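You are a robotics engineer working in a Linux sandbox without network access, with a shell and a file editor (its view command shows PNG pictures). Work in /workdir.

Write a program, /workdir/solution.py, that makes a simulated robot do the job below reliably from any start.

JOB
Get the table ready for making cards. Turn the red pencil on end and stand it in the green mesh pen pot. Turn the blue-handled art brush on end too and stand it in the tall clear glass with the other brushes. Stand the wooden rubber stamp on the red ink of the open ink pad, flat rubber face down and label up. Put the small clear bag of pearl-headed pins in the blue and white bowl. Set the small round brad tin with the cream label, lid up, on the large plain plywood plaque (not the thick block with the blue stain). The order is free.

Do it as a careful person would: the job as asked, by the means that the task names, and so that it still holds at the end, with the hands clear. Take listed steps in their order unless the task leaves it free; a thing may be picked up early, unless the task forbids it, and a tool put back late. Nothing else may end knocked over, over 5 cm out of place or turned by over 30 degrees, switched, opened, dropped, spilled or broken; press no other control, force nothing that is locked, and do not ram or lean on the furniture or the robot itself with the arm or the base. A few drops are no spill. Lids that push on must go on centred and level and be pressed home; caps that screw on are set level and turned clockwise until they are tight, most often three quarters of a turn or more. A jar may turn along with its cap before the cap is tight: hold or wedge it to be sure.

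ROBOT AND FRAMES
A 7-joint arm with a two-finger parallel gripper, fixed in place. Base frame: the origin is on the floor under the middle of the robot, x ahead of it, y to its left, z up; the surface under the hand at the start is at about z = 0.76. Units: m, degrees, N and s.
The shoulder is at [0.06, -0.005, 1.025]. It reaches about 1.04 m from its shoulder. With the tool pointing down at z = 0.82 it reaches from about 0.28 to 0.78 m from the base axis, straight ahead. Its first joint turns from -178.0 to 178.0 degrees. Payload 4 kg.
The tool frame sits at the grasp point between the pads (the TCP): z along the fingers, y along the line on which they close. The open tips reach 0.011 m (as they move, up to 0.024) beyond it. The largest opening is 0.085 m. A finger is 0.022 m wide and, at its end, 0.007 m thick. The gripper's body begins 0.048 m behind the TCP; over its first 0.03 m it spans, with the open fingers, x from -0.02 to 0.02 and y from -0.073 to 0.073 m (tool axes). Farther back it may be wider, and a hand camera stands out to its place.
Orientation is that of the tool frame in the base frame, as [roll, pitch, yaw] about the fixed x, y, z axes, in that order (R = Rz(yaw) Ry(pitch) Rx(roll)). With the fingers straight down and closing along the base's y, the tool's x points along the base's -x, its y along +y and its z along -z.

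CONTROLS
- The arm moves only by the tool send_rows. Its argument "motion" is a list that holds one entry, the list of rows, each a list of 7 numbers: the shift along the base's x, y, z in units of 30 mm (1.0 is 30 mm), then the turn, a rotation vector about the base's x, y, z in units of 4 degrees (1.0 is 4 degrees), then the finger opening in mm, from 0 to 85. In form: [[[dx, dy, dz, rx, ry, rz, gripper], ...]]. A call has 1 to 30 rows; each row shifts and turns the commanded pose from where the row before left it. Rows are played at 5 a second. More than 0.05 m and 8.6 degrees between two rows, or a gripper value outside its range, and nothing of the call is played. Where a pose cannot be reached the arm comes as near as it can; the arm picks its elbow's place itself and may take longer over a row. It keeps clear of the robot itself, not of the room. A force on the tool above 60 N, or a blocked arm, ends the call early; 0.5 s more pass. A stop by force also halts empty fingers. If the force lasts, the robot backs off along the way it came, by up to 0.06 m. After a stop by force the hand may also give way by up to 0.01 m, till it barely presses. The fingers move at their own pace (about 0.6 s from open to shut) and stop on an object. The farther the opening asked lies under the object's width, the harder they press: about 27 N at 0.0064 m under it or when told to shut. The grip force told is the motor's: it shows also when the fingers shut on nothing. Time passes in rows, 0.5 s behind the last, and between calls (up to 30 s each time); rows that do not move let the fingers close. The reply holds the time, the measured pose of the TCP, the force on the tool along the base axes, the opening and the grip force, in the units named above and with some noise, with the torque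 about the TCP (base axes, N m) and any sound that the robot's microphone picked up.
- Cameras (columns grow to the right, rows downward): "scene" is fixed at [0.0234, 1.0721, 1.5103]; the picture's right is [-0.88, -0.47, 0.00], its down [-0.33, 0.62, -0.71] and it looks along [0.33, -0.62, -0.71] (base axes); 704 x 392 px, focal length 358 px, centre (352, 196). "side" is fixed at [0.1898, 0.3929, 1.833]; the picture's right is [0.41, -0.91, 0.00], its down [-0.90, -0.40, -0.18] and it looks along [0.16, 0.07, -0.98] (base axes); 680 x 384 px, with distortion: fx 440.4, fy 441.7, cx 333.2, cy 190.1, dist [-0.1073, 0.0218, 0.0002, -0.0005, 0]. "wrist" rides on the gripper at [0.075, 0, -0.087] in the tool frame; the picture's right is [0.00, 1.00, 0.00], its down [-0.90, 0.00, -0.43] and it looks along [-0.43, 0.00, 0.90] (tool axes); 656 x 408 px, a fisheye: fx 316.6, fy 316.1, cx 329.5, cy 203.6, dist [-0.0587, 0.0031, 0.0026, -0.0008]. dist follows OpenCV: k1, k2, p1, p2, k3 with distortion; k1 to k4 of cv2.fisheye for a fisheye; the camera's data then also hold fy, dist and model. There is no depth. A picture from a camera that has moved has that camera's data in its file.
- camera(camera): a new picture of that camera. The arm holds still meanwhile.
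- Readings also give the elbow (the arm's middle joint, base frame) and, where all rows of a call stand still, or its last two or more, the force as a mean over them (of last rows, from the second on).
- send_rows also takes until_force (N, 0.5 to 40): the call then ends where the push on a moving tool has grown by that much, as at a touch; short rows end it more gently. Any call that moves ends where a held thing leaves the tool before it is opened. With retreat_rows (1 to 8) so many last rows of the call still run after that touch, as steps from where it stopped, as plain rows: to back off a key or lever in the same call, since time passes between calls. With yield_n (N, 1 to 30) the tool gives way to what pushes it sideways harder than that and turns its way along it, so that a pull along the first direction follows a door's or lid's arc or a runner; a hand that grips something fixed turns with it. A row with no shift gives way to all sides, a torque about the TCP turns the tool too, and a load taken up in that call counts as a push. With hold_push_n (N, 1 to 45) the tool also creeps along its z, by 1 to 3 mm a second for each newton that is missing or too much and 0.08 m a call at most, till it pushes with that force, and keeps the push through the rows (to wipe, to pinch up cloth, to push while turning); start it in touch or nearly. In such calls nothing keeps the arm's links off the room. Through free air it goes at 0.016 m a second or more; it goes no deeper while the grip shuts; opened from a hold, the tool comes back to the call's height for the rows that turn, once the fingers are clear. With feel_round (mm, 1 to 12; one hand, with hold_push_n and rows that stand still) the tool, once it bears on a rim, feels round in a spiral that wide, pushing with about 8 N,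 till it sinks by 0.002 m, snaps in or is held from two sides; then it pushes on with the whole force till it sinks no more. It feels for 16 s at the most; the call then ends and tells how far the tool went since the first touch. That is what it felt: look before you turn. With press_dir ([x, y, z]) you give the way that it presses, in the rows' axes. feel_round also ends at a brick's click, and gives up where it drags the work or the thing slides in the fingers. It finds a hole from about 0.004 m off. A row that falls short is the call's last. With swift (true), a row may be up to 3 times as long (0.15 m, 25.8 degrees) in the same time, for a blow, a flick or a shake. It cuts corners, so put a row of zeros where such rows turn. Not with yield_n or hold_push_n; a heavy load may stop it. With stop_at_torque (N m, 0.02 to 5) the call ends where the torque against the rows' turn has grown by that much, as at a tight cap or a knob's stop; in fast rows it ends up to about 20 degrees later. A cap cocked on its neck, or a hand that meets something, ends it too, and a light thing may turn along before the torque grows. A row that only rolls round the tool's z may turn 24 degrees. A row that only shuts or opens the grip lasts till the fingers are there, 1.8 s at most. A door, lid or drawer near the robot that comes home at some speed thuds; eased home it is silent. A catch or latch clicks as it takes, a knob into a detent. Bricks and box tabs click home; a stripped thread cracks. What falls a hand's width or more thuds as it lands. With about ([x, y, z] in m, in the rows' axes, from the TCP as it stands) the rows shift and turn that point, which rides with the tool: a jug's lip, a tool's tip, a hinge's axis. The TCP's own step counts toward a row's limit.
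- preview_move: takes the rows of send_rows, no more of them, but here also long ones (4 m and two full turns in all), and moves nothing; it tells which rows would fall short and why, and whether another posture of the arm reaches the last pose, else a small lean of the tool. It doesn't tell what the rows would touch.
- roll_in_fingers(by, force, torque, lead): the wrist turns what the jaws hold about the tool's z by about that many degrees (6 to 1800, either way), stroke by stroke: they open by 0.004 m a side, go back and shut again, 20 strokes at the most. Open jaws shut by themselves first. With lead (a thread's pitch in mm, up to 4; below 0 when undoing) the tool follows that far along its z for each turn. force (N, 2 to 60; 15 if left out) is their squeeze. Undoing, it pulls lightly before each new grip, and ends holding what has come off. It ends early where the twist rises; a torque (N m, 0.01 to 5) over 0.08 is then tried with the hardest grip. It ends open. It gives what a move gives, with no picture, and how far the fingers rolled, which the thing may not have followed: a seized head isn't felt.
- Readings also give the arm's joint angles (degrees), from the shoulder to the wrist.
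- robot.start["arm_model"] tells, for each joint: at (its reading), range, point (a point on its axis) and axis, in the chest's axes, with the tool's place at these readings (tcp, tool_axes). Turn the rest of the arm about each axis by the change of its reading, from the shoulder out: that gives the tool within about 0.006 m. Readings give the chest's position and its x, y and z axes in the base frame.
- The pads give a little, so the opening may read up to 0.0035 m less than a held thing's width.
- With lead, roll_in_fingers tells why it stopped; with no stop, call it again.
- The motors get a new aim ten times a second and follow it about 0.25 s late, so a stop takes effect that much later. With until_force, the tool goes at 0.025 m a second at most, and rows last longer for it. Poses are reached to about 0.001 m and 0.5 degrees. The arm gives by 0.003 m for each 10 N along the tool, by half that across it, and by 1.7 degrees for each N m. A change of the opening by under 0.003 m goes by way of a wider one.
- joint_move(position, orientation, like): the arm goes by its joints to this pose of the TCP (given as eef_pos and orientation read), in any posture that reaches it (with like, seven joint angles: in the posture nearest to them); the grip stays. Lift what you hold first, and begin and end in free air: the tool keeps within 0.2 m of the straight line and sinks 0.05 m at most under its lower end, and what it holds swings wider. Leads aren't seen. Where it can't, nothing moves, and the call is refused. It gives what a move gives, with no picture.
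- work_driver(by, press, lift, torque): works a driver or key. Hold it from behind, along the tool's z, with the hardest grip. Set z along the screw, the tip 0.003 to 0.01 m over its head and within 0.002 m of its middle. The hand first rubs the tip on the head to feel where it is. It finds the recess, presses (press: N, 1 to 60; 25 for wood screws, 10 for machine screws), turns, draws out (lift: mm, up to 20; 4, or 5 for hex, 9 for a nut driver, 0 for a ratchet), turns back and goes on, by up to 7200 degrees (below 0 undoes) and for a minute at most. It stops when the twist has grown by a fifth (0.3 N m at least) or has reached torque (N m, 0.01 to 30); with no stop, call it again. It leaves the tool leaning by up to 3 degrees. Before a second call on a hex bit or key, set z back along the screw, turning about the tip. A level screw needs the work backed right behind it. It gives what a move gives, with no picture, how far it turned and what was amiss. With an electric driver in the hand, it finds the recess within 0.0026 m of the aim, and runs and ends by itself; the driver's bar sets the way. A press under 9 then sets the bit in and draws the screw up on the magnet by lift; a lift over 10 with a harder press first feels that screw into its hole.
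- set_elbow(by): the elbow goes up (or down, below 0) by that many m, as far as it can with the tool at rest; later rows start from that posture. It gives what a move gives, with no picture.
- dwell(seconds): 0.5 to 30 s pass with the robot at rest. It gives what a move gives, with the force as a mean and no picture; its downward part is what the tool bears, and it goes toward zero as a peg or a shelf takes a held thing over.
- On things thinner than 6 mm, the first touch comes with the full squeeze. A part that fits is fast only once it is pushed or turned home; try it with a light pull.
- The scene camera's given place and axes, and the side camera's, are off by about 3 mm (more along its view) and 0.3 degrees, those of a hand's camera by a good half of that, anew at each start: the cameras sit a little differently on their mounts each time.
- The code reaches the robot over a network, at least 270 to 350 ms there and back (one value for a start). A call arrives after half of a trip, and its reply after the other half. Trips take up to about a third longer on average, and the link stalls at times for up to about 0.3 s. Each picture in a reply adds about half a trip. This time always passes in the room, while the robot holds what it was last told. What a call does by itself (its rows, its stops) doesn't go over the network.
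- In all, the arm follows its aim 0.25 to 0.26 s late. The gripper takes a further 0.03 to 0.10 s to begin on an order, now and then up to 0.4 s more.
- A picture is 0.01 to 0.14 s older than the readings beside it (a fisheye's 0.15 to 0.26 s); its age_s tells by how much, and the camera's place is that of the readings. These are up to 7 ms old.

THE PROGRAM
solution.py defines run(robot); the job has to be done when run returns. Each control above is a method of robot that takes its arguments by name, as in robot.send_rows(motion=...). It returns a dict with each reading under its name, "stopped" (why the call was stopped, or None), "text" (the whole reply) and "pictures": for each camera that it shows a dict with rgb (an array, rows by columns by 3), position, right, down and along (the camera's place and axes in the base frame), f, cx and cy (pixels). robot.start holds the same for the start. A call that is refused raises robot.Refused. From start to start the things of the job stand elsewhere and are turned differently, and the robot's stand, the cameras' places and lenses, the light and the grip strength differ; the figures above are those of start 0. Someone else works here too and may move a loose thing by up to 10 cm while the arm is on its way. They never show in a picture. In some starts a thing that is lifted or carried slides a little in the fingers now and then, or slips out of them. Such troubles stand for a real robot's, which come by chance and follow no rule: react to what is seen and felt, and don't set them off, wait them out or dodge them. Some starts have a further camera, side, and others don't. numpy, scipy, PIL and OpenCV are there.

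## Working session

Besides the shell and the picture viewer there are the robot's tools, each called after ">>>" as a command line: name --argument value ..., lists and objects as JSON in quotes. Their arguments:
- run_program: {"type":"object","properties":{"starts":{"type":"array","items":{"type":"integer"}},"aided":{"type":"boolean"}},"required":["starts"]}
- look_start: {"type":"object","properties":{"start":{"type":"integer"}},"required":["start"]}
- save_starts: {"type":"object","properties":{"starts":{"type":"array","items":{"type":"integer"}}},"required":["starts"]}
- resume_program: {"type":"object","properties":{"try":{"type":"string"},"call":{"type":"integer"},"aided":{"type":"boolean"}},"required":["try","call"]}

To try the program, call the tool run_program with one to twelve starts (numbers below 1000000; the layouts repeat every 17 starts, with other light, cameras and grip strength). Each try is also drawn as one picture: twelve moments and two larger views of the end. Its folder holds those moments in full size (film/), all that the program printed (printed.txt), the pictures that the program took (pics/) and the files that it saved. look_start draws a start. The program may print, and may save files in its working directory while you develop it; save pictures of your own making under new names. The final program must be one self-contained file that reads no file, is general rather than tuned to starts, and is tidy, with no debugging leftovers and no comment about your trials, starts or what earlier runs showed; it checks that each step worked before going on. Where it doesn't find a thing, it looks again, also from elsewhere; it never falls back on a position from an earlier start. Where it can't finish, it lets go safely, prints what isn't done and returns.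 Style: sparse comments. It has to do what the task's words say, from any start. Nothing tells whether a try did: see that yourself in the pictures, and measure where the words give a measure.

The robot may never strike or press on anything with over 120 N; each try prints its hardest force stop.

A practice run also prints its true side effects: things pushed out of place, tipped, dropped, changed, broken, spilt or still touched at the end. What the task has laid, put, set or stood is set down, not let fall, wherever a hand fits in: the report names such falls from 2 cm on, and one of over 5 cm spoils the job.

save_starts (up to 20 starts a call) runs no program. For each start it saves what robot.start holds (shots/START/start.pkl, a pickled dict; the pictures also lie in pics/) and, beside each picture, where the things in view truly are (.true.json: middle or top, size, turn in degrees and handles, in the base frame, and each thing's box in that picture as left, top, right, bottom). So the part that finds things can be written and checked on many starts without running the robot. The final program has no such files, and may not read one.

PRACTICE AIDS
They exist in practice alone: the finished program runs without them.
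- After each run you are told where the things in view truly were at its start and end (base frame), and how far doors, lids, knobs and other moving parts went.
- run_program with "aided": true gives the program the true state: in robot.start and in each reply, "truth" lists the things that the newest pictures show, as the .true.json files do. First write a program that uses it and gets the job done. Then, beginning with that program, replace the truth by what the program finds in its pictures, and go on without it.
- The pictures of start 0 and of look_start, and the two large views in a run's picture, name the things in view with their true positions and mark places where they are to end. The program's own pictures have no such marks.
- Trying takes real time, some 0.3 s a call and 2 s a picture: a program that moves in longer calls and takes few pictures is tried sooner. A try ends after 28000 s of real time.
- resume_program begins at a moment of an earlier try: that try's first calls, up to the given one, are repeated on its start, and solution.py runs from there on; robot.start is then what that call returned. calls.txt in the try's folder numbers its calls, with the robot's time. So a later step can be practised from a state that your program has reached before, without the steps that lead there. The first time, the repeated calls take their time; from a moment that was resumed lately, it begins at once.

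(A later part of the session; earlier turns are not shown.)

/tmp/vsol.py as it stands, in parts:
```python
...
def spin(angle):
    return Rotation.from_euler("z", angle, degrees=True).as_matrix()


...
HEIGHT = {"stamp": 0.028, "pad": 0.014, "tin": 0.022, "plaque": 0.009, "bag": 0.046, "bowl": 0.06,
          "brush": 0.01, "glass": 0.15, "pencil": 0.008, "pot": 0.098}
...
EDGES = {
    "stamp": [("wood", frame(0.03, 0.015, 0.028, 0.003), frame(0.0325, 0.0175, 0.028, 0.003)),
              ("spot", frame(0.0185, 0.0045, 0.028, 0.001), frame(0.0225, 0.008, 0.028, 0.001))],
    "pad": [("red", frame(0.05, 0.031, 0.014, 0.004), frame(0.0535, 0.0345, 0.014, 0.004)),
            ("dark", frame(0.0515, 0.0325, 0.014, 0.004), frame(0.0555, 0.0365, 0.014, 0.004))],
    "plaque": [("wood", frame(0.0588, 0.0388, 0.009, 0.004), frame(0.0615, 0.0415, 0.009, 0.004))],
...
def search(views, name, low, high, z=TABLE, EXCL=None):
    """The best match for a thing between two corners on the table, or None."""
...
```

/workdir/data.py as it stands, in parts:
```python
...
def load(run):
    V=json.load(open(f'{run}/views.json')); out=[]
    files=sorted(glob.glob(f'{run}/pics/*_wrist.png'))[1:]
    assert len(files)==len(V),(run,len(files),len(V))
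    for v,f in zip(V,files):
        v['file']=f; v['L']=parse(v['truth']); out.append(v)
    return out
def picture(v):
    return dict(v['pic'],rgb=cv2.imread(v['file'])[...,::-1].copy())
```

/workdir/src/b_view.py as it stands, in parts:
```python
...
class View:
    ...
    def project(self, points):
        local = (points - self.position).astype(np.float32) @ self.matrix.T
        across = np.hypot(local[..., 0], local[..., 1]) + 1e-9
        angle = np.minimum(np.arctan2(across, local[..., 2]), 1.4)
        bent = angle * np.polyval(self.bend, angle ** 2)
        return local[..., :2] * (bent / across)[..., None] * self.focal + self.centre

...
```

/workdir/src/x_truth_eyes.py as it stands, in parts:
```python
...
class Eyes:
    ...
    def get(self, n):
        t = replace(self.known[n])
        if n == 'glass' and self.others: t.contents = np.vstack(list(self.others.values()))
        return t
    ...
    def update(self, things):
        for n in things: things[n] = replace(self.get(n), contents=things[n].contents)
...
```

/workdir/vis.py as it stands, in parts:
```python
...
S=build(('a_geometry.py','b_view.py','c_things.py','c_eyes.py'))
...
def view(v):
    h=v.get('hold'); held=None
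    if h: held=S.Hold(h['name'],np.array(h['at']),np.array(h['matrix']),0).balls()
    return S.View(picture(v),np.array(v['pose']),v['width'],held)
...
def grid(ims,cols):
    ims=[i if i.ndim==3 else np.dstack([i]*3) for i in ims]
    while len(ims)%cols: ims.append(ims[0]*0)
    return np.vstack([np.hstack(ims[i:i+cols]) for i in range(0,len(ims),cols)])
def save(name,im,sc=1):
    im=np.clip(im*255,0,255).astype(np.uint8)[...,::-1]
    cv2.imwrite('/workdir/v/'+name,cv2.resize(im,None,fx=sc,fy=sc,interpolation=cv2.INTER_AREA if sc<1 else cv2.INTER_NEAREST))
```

```bash
cd /workdir && cat data.py vis.py t1.py t2.py t3.py mock.py; ls runs runs/011_start102 runs/011_start102/* | head -80
```

```text
import json,glob,numpy as np,cv2,os
from layouts import NAMES,parse
def load(run):
    V=json.load(open(f'{run}/views.json')); out=[]
    files=sorted(glob.glob(f'{run}/pics/*_wrist.png'))[1:]
    assert len(files)==len(V),(run,len(files),len(V))
    for v,f in zip(V,files):
        v['file']=f; v['L']=parse(v['truth']); out.append(v)
    return out
def picture(v):
    return dict(v['pic'],rgb=cv2.imread(v['file'])[...,::-1].copy())
import sys,importlib,glob
from data import *
def build(files=('a_geometry.py','b_view.py','c_things.py')):
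    open('/tmp/vsol.py','w').write(''.join(open('/workdir/src/'+f).read() for f in files if os.path.exists('/workdir/src/'+f)))
    sys.path.insert(0,'/tmp'); return importlib.import_module('vsol')
S=build(('a_geometry.py','b_view.py','c_things.py','c_eyes.py'))
np.set_printoptions(suppress=True,precision=3,linewidth=220)
def view(v):
    h=v.get('hold'); held=None
    if h: held=S.Hold(h['name'],np.array(h['at']),np.array(h['matrix']),0).balls()
    return S.View(picture(v),np.array(v['pose']),v['width'],held)
def runs(): return sorted(glob.glob('/workdir/runs/01[01]_*'))
def grid(ims,cols):
    ims=[i if i.ndim==3 else np.dstack([i]*3) for i in ims]
    while len(ims)%cols: ims.append(ims[0]*0)
    return np.vstack([np.hstack(ims[i:i+cols]) for i in range(0,len(ims),cols)])
def save(name,im,sc=1):
    im=np.clip(im*255,0,255).astype(np.uint8)[...,::-1]
    cv2.imwrite('/workdir/v/'+name,cv2.resize(im,None,fx=sc,fy=sc,interpolation=cv2.INTER_AREA if sc<1 else cv2.INTER_NEAREST))
from vis import *
import time
from multiprocessing import Pool
names=sys.argv[1:] or list(S.CUES)
def err(n,t,L):
    p={'stamp':180,'plaque':180}.get(n,360)
    return np.hypot(*(t.at[:2]-L[:2]))*1000, (S.wrap(t.yaw-L[2],p) if n in S.TURNS else 0)
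def one(r):
    V=load(r); k=sum(v['tag'].startswith('survey') for v in V[:7]); W=[view(v) for v in V[:k]]; L={}
    for v in V[:k]: L.update(v['L'])
    o=[];t0=time.time()
    for n in names:
        t=S.search(W,n,(.12,-.5),(.98,1.0))
        if t is None: o.append(f'{n}:NONE'); continue
        e,a=err(n,t,L[n]); o.append(f'{n[:3]} {t.score:.2f} {e:.1f}'+(f'/{a:.0f}' if abs(a)>2 else '')+('!!' if e>8 or t.score<.4 else ''))
    return r[-8:]+' '+' | '.join(o)+f' {time.time()-t0:.0f}s'
if __name__=='__main__':
    for l in Pool(2).imap(one,runs()): print(l,flush=True)
# cue means at the truth (after fit): survey sets and close single views
from vis import *
from multiprocessing import Pool
names=sys.argv[1:] or list(S.CUES)
def resting(n,t): return abs(t[3]-.76-(S.HEIGHT[n]/2 if n!='pad' else .014))<.0045
def row(W,n,t,z=.76):
    s0=np.array([t[0],t[1],z,t[2]]); s=S.fitted(W,n,s0)
    R=[S.read(W,c[0],c[1],s[None]) for c in S.CUES[n]]
    if R[1][1][0]<.5: return None
    return [m[0] if sh[0]>.25 else np.nan for m,sh in R]+[S.likeness(W,n,s[None])[0],1000*np.hypot(*(s-s0)[:2]),abs(s[3]-s0[3])]
def one(r):
    V=load(r); k=sum(v['tag'].startswith('survey') for v in V[:7]); W=[view(v) for v in V]; L={}; out=[]
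    for v in V[:k]: L.update(v['L'])
    for n in names:
        out.append((n,'survey',r[-8:],row(W[:k],n,L[n])))
        for i,(v,w) in enumerate(zip(V,W)):
            t=v['L'].get(n)
            if i<k or not t or (v['hold'] and v['hold']['name']==n) or not resting(n,t): continue
            d=w.position-[t[0],t[1],.76+S.HEIGHT[n]]
            if np.linalg.norm(d)<.42 and d[2]/np.linalg.norm(d)>.7: out.append((n,'close',f'{r[-8:]}/{i}',row([w],n,t)))
    return out
if __name__=='__main__':
    A=[x for o in Pool(2).map(one,runs()) for x in o if x[3]]
    for n in names:
        print(n,[(c[0],c[2],c[3]) for c in S.CUES[n]])
        for kind in ('survey','close'):
            B=[x for x in A if x[:2]==(n,kind)]; M=np.array([x[3] for x in B])
            print('  ',kind,len(M),' '.join('%.2f/%.2f/%.2f'%tuple(np.nanpercentile(c,[2,50,98])) for c in M.T))
            if kind=='close': print('     worst',[(B[i][2],round(float(M[i,-3]),2)) for i in np.argsort(M[:,-3])[:5] if M[i,-3]<.45],'far',[(B[i][2],round(M[i,-2],1).item()) for i in np.argsort(-M[:,-2])[:3]])
# best false matches: global in the survey, local in single views
from vis import *
from multiprocessing import Pool
import time
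names=sys.argv[1:] or list(S.CUES)
def desc(W,n,t,L):
    s=np.r_[t.at,t.yaw][None]; R=[S.read(W,c[0],c[1],s) for c in S.CUES[n][1:]]
    return f"{t.score:.2f} rel tin {np.round(t.at[:2]-L['tin0'],2)} d={np.hypot(*(t.at[:2]-L[n][:2])):.3f} "+' '.join('%.2f'%m[0] if sh[0]>.2 else '--' for m,sh in R)
def one(r):
    V=load(r); k=sum(v['tag'].startswith('survey') for v in V[:7]); W=[view(v) for v in V[:19]]; L={}; out=[]
    for v in V[:k]: L.update(v['L'])
    L['tin0']=np.array(L['tin'][:2]); t0=time.time()
    for n in names:
        t=S.search(W[:k],n,(.12,-.5),(.98,1.0),EXCL=np.array(L[n][:2]))
        if t and t.score>.12: out.append((n,t.score,f'survey {r[-8:]} '+desc(W[:k],n,t,L)))
    for i in range(k,19):
        L.update(V[i]['L'])
        for n in names:
            c=np.array(L[n][:2])
            if np.linalg.norm(W[i].position[:2]-c)>.16 or '010' in r and n in S.PLACE: continue
            t=S.search(W[i:i+1],n,c-.15,c+.15,EXCL=c)
            if t and t.score>.2: out.append((n,t.score,f'local {r[-8:]}/{i} '+desc(W[i:i+1],n,t,L)))
    return out
if __name__=='__main__':
    A=[x for o in Pool(2).map(one,runs()[2:]) for x in o]
    for n in names:
        B=sorted([x for x in A if x[0]==n],key=lambda x:-x[1]); print(n,len(B))
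        for x in B[:5]: print('   ',x[2])
import sys,time,pickle,traceback,io,contextlib
import numpy as np
from layouts import layout
src=''.join(open('src/'+f).read() for f in ['a_geometry.py','b_view.py','c_things.py','d_pilot.py','e_plan.py','f_job.py'])
open('/tmp/mocksol.py','w').write(src); sys.path.insert(0,'/tmp'); import mocksol as S
from mocksol import *
np.set_printoptions(suppress=True,precision=3,linewidth=200)
def world(s):
    rng=np.random.default_rng(s); L=layout(s)
    W={n:Thing(n,np.array([v[0],v[1],TABLE]),v[2]) for n,v in L.items()}
    edge=W['tin'].at[0]-.415
    if s>=17:
        for n in W:
            if n=='tin': continue
            for k in range(200):
                t=replace(W[n],at=W[n].at+np.r_[rng.uniform(-.06,.06,2),0],yaw=rng.uniform(-180,180))
                o=cKDTree(np.vstack([W[m].points() for m in W if m!=n])[:,:2])
                if o.query(t.points()[:,:2])[0].min()>.02 and t.at[0]>edge+.02 and np.linalg.norm(t.at[:2]-SHOULDER[:2])<(.91 if n=='bowl' else .86): W[n]=t;break
    c=[]
    for a,r,l in ((50,.0212,3),(19,.0206,6),(95,.0204,5)):
        d=np.sin(np.radians(l))*level(W['glass'].yaw+a)+np.cos(np.radians(l))*UP; m=r*level(W['glass'].yaw+(a if a!=95 else 132))+.126*UP
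        c.append(line(m-.1125*d,m+.1125*d))
    W['glass'].contents=np.vstack(c)
    return W,edge
class MEyes:
    def __init__(s,robot,pilot): s.r=robot; s.robot=robot
    def look(s): s.r.pics+=1
    def find_all(s,v): return {n:replace(t) for n,t in s.r.W.items()}
    def locate(s,t,v): return replace(s.r.job.things[t.name])
    def update(s,t): pass
    def bare(s,t):
        p=t.points(); return p[:,0].min()>s.r.edge+.02 and p[:,0].max()<s.r.edge+.33 and p[:,1].min()>-.2 and p[:,1].max()<.8
S.Eyes=MEyes
class Robot:
    class Refused(Exception): pass
    def __init__(s,k):
        s.start=pickle.load(open(f'shots/{k%17}/start.pkl','rb')); s.W,s.edge=world(k); s.arm=Arm(s.start); s.q=np.radians(s.start['joint angles']); s.w=OPEN
        s.pics=0;s.t=0;s.calls=0;s.jumps=0;s.prev=0
        p,R,_,_=s.arm.forward(s.q[None]); s.p,s.R=p[0],R[0]
    def reply(s,stopped=None,ok=True):
        s.calls+=1;s.t+=.8
        return dict(text='' if ok else 'out of reach',eef_pos=s.p.copy(),orientation=Rotation.from_matrix(s.R).as_euler('xyz',degrees=True),grip_width=s.w,ft_force=[0,0,0],stopped=stopped,**{'joint angles':np.degrees(s.q)})
    def track(s,rows):
        p,R,q=s.p,s.R,s.q
        for r in rows:
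            r=np.array(r); n=int(max(1,np.linalg.norm(r[:3])/1.7,np.linalg.norm(r[3:6])/2.2)+.99)
            for i in range(n):
                p2=p+r[:3]*.03/n; R2=Rotation.from_rotvec(r[3:6]*4/n,degrees=True).as_matrix()@R
                q2,room=s.arm.solve(pose_of(p2,R2)[None],q[None],6)
                if room[0]==-1: q2,room=s.arm.solve(pose_of(p2,R2)[None],q2,15)
                if room[0]==-1: return p,R,q,False
                p,R,q=p2,R2,q2[0]
        return p,R,q,True
    def preview_move(s,motion):
        assert len(motion[0])<=30; s.t+=.3; s.prev+=1
        return dict(text='ok' if s.track(motion[0])[3] else 'would fall short')
    def send_rows(s,motion,until_force=None):
        rows=motion[0]; stopped=None; assert len(rows)<=30
        assert all(np.linalg.norm(r[:3])<1.67 and np.linalg.norm(r[3:6])<2.15 for r in rows),rows
        if until_force and np.linalg.norm(rows[0][:3])*.03<.00125 and len(rows)>4: rows=rows[:len(rows)//3]; stopped='the force on the tool changed'
        s.p,s.R,s.q,ok=s.track(rows); s.t+=.2*len(rows)
        w=rows[-1][6]/1000
        s.w=max(w,getattr(s,'gw',0)) if w==0 else w
        return s.reply(stopped,ok)
    def joint_move(s,position,orientation,like):
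        R=Rotation.from_euler('xyz',orientation,degrees=True).as_matrix(); q,room=s.arm.solve(pose_of(position,R)[None],np.radians(like)[None])
        if room[0]==-1: raise s.Refused('no')
        s.p,s.R,s.q=np.array(position),R,q[0]; s.t+=4; s.jumps+=1; return s.reply()
    def camera(s,camera): pass
def one(k,verbose=False):
    r=Robot(k); out=io.StringIO(); t0=time.time(); bad=[]
    with contextlib.redirect_stdout(sys.stdout if verbose else out):
        job=Job(r); r.job=job; take=job.take
        def tk(name,grip): r.gw=grip.width; take(name,grip)
        job.take=tk
        job.survey()
        for n in PLACE:
            try: job.do(n)
            except Trouble as e:
                bad.append(f'{n}: {e}'); job.hold=None; job.pilot.fingers(OPEN); job.pilot.move(shifted(job.pilot.pose,.08*UP))
                if verbose: traceback.print_exc()
    o=out.getvalue().splitlines()
    print(k,f't={r.t:.0f} calls={r.calls} prev={r.prev} pics={r.pics} jumps={r.jumps-1} cpu={time.time()-t0:.0f}',[l.split()[1] for l in o if l.startswith('shift')],[l.split()[1][:2]+l.split()[-1] for l in o if l.startswith('grip')],bad,flush=True)
if __name__=='__main__':
    a=sys.argv[1:]
    if len(a)==1: one(int(a[0]),True)
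    else:
        from multiprocessing import Pool
        Pool(2).map(one,range(int(a[0]),int(a[1])),1)
runs/011_start102/calls.txt
runs/011_start102/film.png
runs/011_start102/printed.txt
runs/011_start102/solution.py
runs/011_start102/views.json

runs:
002_start0
003_start3
004_start0
005_start0
006_start15
006_start3
007_start1
007_start2
008_start1
009_start1
010_start1
010_start20
010_start38
010_start56
011_start102
011_start108
011_start109
011_start110
011_start111
011_start112
011_start113
011_start114
011_start115
011_start116
011_start117
011_start118

runs/011_start102:
calls.txt
film
film.png
pics
printed.txt
solution.py
views.json

runs/011_start102/film:
00_0s.png
01_7s.png
02_14s.png
03_22s.png
04_27s.png
05_34s.png
06_46s.png
07_51s.png
08_57s.png
09_63s.png
10_68s.png
11_69s.png

runs/011_start102/pics:
000_scene.json
000_scene.png
000_side.json
000_side.png
000_wrist.json
000_wrist.png
003_wrist.json
003_wrist.png
007_wrist.json
007_wrist.png
010_wrist.json
010_wrist.png
014_wrist.json
014_wrist.png
017_wrist.json
017_wrist.png
021_wrist.json
021_wrist.png
025_wrist.json
025_wrist.png
028_wrist.json
028_wrist.png
```

View /workdir/start0/pics/000_scene.png

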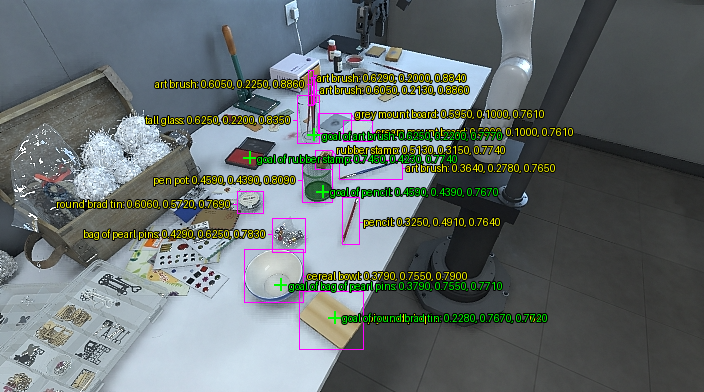

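```bash
cd /workdir && export OMP_NUM_THREADS=1 OPENBLAS_NUM_THREADS=1 && sed -i 's/for i in range(k,19):/for i in range(k,min(19,len(V))):/' t3.py && time python3 t1.py
```

```text
0_start1 sta 1.00 1.5 | pad 1.00 0.7 | pla 1.00 1.3 | tin 1.00 1.5 | bag 1.00 4.2 | bow 1.00 1.8 | pot 1.00 0.8 | gla 1.00 0.5 | bru 1.00 1.1 | pen 0.50 2.2 33s
_start20 sta 1.00 0.3 | pad 1.00 1.3/-3 | pla 1.00 0.6 | tin 1.00 1.3 | bag 1.00 0.5 | bow 1.00 0.9 | pot 1.00 0.3 | gla 1.00 1.8 | bru 1.00 2.4 | pen 1.00 3.0 28s
_start38 sta 1.00 2.0 | pad 1.00 2.9 | pla 0.77 7.1 | tin 1.00 2.3 | bag 1.00 4.1/2 | bow 1.00 2.4 | pot 0.89 4.0 | gla 1.00 2.2 | bru 1.00 5.3 | pen 1.00 3.0 32s
_start56 sta 1.00 3.1 | pad 1.00 3.8 | pla 1.00 3.8 | tin 1.00 2.9 | bag 1.00 3.9 | bow 1.00 4.6 | pot 1.00 2.5 | gla 1.00 3.5 | bru 0.74 8.4!! | pen 0.32 702.2/-62!! 34s
start102 sta 1.00 0.2 | pad 1.00 14.5!! | pla 1.00 3.5 | tin 1.00 4.1 | bag 1.00 3.1 | bow 1.00 2.9 | pot 1.00 5.7 | gla 0.72 4.0 | bru 1.00 2.2 | pen 1.00 1.1 34s
start108 sta 1.00 4.7 | pad 1.00 1.6 | pla 1.00 1.6 | tin 1.00 2.2 | bag 1.00 2.9/3 | bow 1.00 2.5 | pot 1.00 1.8 | gla 1.00 2.4 | bru 1.00 2.2 | pen 1.00 1.8 36s
start109 sta 1.00 4.5 | pad 1.00 8.2!! | pla 1.00 2.5 | tin 1.00 3.6 | bag 1.00 4.5 | bow 1.00 4.0 | pot 0.97 6.9 | gla 1.00 2.4 | bru 1.00 4.1 | pen 1.00 4.4 34s
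start110 sta 1.00 4.7 | pad 1.00 4.2 | pla 1.00 2.9 | tin 1.00 2.7 | bag 1.00 4.6 | bow 1.00 3.0 | pot 1.00 3.8 | gla 1.00 2.0 | bru 1.00 4.4 | pen 1.00 4.2 37s
start111 sta 1.00 1.5 | pad 1.00 3.5 | pla 1.00 1.3 | tin 1.00 1.4 | bag 1.00 3.0 | bow 1.00 1.3 | pot 1.00 1.1 | gla 1.00 1.1 | bru 1.00 0.7 | pen 1.00 2.1 34s
start112 sta 1.00 2.1 | pad 1.00 4.1 | pla 1.00 2.0 | tin 1.00 2.3 | bag 1.00 1.1/4 | bow 1.00 2.2 | pot 1.00 2.6 | gla 1.00 2.4 | bru 1.00 2.7 | pen 1.00 1.7 38s
start113 sta 1.00 3.3 | pad 1.00 2.8/-6 | pla 1.00 2.4 | tin 1.00 2.1 | bag 1.00 4.7 | bow 1.00 2.5 | pot 1.00 1.5 | gla 1.00 0.8 | bru 1.00 3.4 | pen 1.00 3.7 34s
start114 sta 1.00 1.5 | pad 1.00 2.0/2 | pla 1.00 0.9 | tin 1.00 2.0 | bag 1.00 2.0 | bow 1.00 2.3 | pot 1.00 1.6 | gla 1.00 2.1 | bru 1.00 1.6 | pen 1.00 2.0 33s
start115 sta 1.00 2.0 | pad 1.00 1.8 | pla 1.00 2.2 | tin 1.00 2.1 | bag 1.00 3.6 | bow 1.00 1.5 | pot 1.00 1.6 | gla 1.00 1.6 | bru 1.00 1.0 | pen 1.00 2.2 37s
start116 sta 1.00 2.5 | pad 1.00 3.0 | pla 1.00 2.1 | tin 1.00 2.1 | bag 1.00 3.3/3 | bow 1.00 2.3 | pot 1.00 1.7 | gla 1.00 1.6 | bru 1.00 3.8 | pen 1.00 2.1 38s
start117 sta 1.00 1.1 | pad 1.00 2.5/3 | pla 1.00 2.3 | tin 1.00 2.0 | bag 1.00 3.3/3 | bow 1.00 0.9 | pot 1.00 1.1 | gla 1.00 0.9 | bru 1.00 0.9 | pen 1.00 0.7 31s
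start118 sta 1.00 1.8/2 | pad 1.00 1.5/-10 | pla 1.00 2.3 | tin 1.00 1.5 | bag 1.00 2.4/4 | bow 0.99 0.9 | pot 1.00 3.0 | gla 0.79 2.5 | bru 1.00 2.7 | pen 1.00 2.8 30s
real	4m40.987s
user	8m55.661s
sys	0m2.536s
```

```bash
cd /workdir && export OMP_NUM_THREADS=1 OPENBLAS_NUM_THREADS=1 && time python3 t3.py
```

```text
stamp 51
    local start109/12 1.00 rel tin [-0.16 -0.31] d=0.017 0.46 1.00 0.06 0.02
    local start109/14 1.00 rel tin [-0.13 -0.29] d=0.022 0.58 0.98 0.20 0.27
    local start111/17 1.00 rel tin [-0.14 -0.32] d=0.014 0.50 0.79 0.17 0.11
    local start112/8 1.00 rel tin [-0.09 -0.22] d=0.017 0.50 0.75 0.14 0.30
    local start112/12 1.00 rel tin [-0.08 -0.26] d=0.029 0.63 0.81 0.20 0.24
pad 38
    local _start38/9 1.00 rel tin [ 0.05 -0.2 ] d=0.016 0.71 0.65 0.12 0.74
    survey start108 1.00 rel tin [-0.   -0.24] d=0.021 0.72 0.63 0.13 0.63
    local start110/8 1.00 rel tin [ 0.02 -0.22] d=0.031 0.82 0.45 0.15 0.61
    survey start114 1.00 rel tin [ 0.14 -0.22] d=0.013 0.78 0.95 0.15 0.73
    local start113/10 1.00 rel tin [ 0.06 -0.17] d=0.014 0.75 0.67 0.15 0.67
plaque 39
    local _start56/16 1.00 rel tin [-0.36  0.19] d=0.030 0.72 0.00 0.01
    local _start56/17 1.00 rel tin [-0.36  0.19] d=0.030 0.75 0.00 0.00
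    local start115/13 1.00 rel tin [-0.32  0.03] d=0.026 0.99 0.07 0.00
    local start117/13 1.00 rel tin [-0.2  -0.16] d=0.028 0.80 0.02 0.03
    local start117/12 0.93 rel tin [-0.2  -0.14] d=0.025 0.73 0.11 0.04
tin 20
    survey _start56 1.00 rel tin [0.09 0.3 ] d=0.310 0.90 0.00 0.03 0.11 0.00 0.20
    survey start109 1.00 rel tin [0.08 0.3 ] d=0.308 0.79 0.00 0.02 0.13 0.00 0.18
    survey start111 1.00 rel tin [0.08 0.29] d=0.306 0.87 0.00 0.02 0.13 0.00 0.17
    local start102/9 0.72 rel tin [-0.03  0.12] d=0.127 0.46 0.00 0.02 0.15 0.00 0.14
    survey start102 0.70 rel tin [0.08 0.29] d=0.303 0.92 0.00 0.04 0.11 0.00 0.17
bag 14
    survey start102 0.50 rel tin [-0.09 -0.94] d=0.994 0.50 -- 0.62 0.56 0.00 0.00 0.07
    survey start108 0.50 rel tin [-0.09 -0.94] d=0.982 0.36 -- 0.84 0.58 0.00 0.00 0.09
    survey start112 0.50 rel tin [-0.09 -0.94] d=0.836 0.42 -- 0.73 0.58 0.00 0.00 0.07
    survey start116 0.50 rel tin [-0.08 -0.94] d=1.022 0.53 -- 0.72 0.57 0.00 0.00 0.09
    local start116/8 0.37 rel tin [0.03 0.22] d=0.204 1.00 -- 0.61 1.00 0.00 0.00 0.22
bowl 4
    survey _start56 0.69 rel tin [-0.31 -0.12] d=0.478 0.24 0.02 0.00
    survey start112 0.17 rel tin [0.17 0.11] d=0.488 0.16 0.04 0.31
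    survey _start38 0.16 rel tin [-0.35 -0.27] d=0.509 0.16 0.00 0.02
    survey start111 0.13 rel tin [ 0.27 -0.55] d=0.961 0.16 0.05 0.12
pot 62
    local _start38/8 1.00 rel tin [-0.11 -0.15] d=0.019 0.47 0.35 0.67
    local start108/9 1.00 rel tin [-0.11 -0.09] d=0.029 0.56 0.35 0.61
    local start110/10 1.00 rel tin [-0.09 -0.24] d=0.027 0.46 0.25 0.68
    local start110/14 1.00 rel tin [-0.1  -0.24] d=0.022 0.43 0.34 0.75
    local start111/9 1.00 rel tin [-0.07 -0.11] d=0.025 0.52 0.30 0.75
glass 56
    local start108/10 1.00 rel tin [ 0.11 -0.43] d=0.088 0.53 0.19 0.00 0.19
    local start113/11 0.97 rel tin [ 0.01 -0.31] d=0.064 0.47 0.15 0.00 0.10
    local start110/15 0.88 rel tin [ 0.03 -0.31] d=0.055 0.45 0.16 0.00 0.85
    local start113/15 0.84 rel tin [-0.08 -0.34] d=0.028 0.44 0.18 0.00 0.13
    local start116/15 0.74 rel tin [-0.08 -0.34] d=0.029 0.42 0.17 0.00 0.11
brush 38
    local start109/14 1.00 rel tin [-0.28 -0.32] d=0.015 0.83 0.90 0.00 0.00 0.72
    local start111/11 1.00 rel tin [-0.2  -0.25] d=0.014 0.81 0.94 0.00 0.00 0.64
    local start112/8 1.00 rel tin [-0.27 -0.17] d=0.016 0.80 0.78 0.00 0.00 0.49
    local start113/13 1.00 rel tin [-0.31 -0.22] d=0.017 0.83 0.37 0.00 0.13 0.36
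    local start113/14 1.00 rel tin [-0.31 -0.26] d=0.017 0.76 0.81 0.00 0.00 0.43
pencil 13
    survey _start38 0.69 rel tin [-0.04 -0.97] d=0.815 0.65 0.51 0.02 0.00 0.23 0.21 0.05
    survey _start56 0.32 rel tin [-0.05 -0.97] d=0.702 0.83 0.54 0.06 0.00 0.29 0.15 0.00
    local start113/13 0.29 rel tin [-0.34 -0.37] d=0.022 0.53 0.76 0.00 0.00 0.32 0.18 0.00
    survey start102 0.25 rel tin [-0.07 -0.97] d=0.911 0.53 -- 0.00 0.00 -- 0.75 0.00
    survey start108 0.25 rel tin [-0.07 -0.97] d=0.712 0.52 -- 0.00 0.00 -- 0.79 0.00
real	4m57.806s
user	8m27.929s
sys	0m2.664s
```

```bash
cd /workdir && export OMP_NUM_THREADS=1 OPENBLAS_NUM_THREADS=1 && cat > t4.py <<'EOF'
from vis import *
def crop(w,v,n,spots,size=110):
    im=picture(v)['rgb'].astype(np.float32)/255
    c=w.project(np.r_[spots[0][:2],.76+S.HEIGHT[n]][None])[0]
    sc=3
    M=np.array([[sc,0,sc*(size/2-c[0])],[0,sc,sc*(size/2-c[1])]],np.float32)
    o=cv2.warpAffine(im,M,(size*sc,size*sc),flags=cv2.INTER_CUBIC)
    for s,col in zip(spots,[(0,1,0),(1,0,1)]):
        P=S.EDGES[n][0][1]@S.spin(s[3]).T+s[:3]
        for p in w.project(P): cv2.circle(o,tuple(int(x) for x in (p-c+size/2)*sc),1,col,-1)
    return o
if __name__=='__main__':
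    ims=[]
    for r,i,n in [('109',12,'stamp'),('109',14,'stamp'),('111',17,'stamp'),('112',8,'stamp'),('110',8,'pad'),('115',13,'plaque'),('108',9,'pot'),('109',14,'brush'),('108',10,'glass'),('113',11,'glass'),('102',9,'tin'),('116',8,'bag')]:
        V=load(f'runs/011_start{r}'); L={}
        for v in V[:i+1]: L.update(v['L'])
        w=view(V[i]); c=np.array(L[n][:2]); t=S.search([w],n,c-.15,c+.15,EXCL=c)
        print(r,i,n,V[i]['tag'],L[n],t.at,t.yaw,n in V[i]['L'],V[i]['pic'].get('age_s'))
        ims.append(crop(w,V[i],n,[np.r_[t.at,t.yaw],np.r_[c,.76,L[n][2]]]))
    save('a.png',grid(ims,4))
EOF
python3 t4.py
```

```text
109 12 stamp refresh/inspect (0.506, 0.224, -159.0, 0.774, 0) [0.497 0.209 0.76 ] 108.47693222324487 True 0.167
109 14 stamp refresh/inspect (0.506, 0.224, -159.0, 0.774, 0) [0.526 0.234 0.76 ] 18.476932223244855 True 0.175
111 17 stamp study_glass/run (0.527, 0.26, -150.0, 0.774, 0) [0.515 0.253 0.76 ] 30.0 True 0.193
112 8 stamp refresh/inspect (0.523, 0.34, -76.0, 0.774, 0) [0.518 0.356 0.76 ] 102.19862861685216 True 0.231
110 8 pad refresh/inspect (0.649, 0.222, -94.0, 0.774, 0) [0.63  0.247 0.76 ] 176.65371998586681 True 0.195
115 13 plaque refresh/inspect (0.303, 0.478, -177.0, 0.764, 0) [0.285 0.497 0.76 ] 92.42452723438679 True 0.245
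108 9 pot refresh/inspect (0.47, 0.41, -90.0, 0.809, 0) [0.494 0.427 0.76 ] 0.0 True 0.232
109 14 brush refresh/inspect (0.388, 0.192, 120.0, 0.765, 0) [0.381 0.205 0.76 ] 119.74535209105296 True 0.175
108 10 glass refresh/inspect (0.655, 0.153, -161.0, 0.835, 0) [0.718 0.092 0.76 ] 0.0 True 0.238
113 11 glass refresh/inspect (0.605, 0.18, 64.0, 0.835, 0) [0.661 0.211 0.76 ] 0.0 True 0.211
102 9 tin refresh/inspect (0.606, 0.572, -138.0, 0.769, 0) [0.577 0.695 0.76 ] 0.0 True 0.184
116 8 bag refresh/inspect (0.482, 0.608, 173.0, 0.783, 0) [0.635 0.743 0.76 ] 176.99611781949082 True 0.206
```

View /workdir/v/a.png

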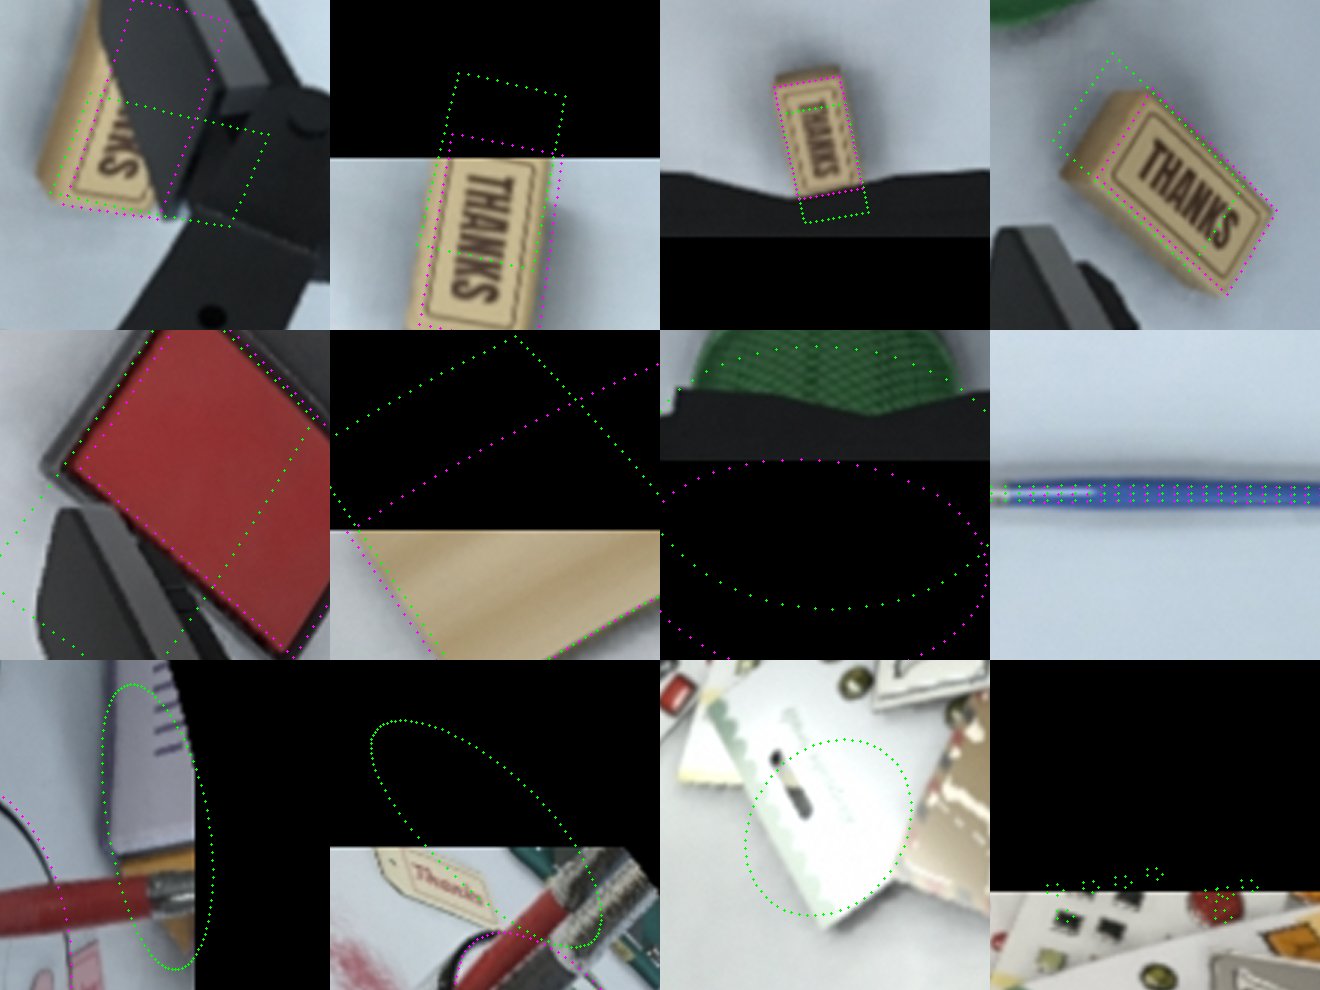

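```bash
cd /workdir && export OMP_NUM_THREADS=1 OPENBLAS_NUM_THREADS=1 && cat > t5.py <<'EOF'
from vis import *
ims=[]
for r in ['102','110','113','116']:
    V=load(f'runs/011_start{r}')
    for v in V[-3:]:
        w=view(v); g=v['L']['glass']; c=w.project(np.array([[g[0],g[1],.88]]))[0]
        im=picture(v)['rgb'].astype(np.float32)/255
        M=np.array([[1.5,0,1.5*(75-c[0])],[0,1.5,1.5*(85-c[1])]],np.float32)
        ims.append(cv2.warpAffine(im,M,(225,255)))
        ims.append(cv2.warpAffine(w.maps['spot'],M,(225,255)))
    print([(t['centre'],t['tilt'],t['yaw']) for t in V[-1]['truth'] if t['name']=='art brush' and t['tilt']>40],g)
save('a.png',grid(ims,6))
EOF
python3 t5.py
```

```text
[([0.605, 0.225, 0.886], 84, 168.0), ([0.605, 0.213, 0.886], 87, -161.0), ([0.629, 0.2, 0.884], 95, -116.0)] (0.625, 0.22, 149.0, 0.835, 0)
[([0.608, 0.125, 0.886], 84, 123.0), ([0.6, 0.116, 0.886], 87, 154.0), ([0.608, 0.09, 0.884], 95, -161.0)] (0.619, 0.107, 105.0, 0.835, 0)
[([0.596, 0.2, 0.886], 87, 113.0), ([0.608, 0.201, 0.886], 84, 82.0), ([0.586, 0.174, 0.884], 95, 158.0)] (0.605, 0.18, 64.0, 0.835, 0)
[([0.546, 0.198, 0.886], 87, 116.0), ([0.558, 0.2, 0.886], 84, 85.0), ([0.537, 0.172, 0.884], 95, 162.0)] (0.556, 0.179, 67.0, 0.835, 0)
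```

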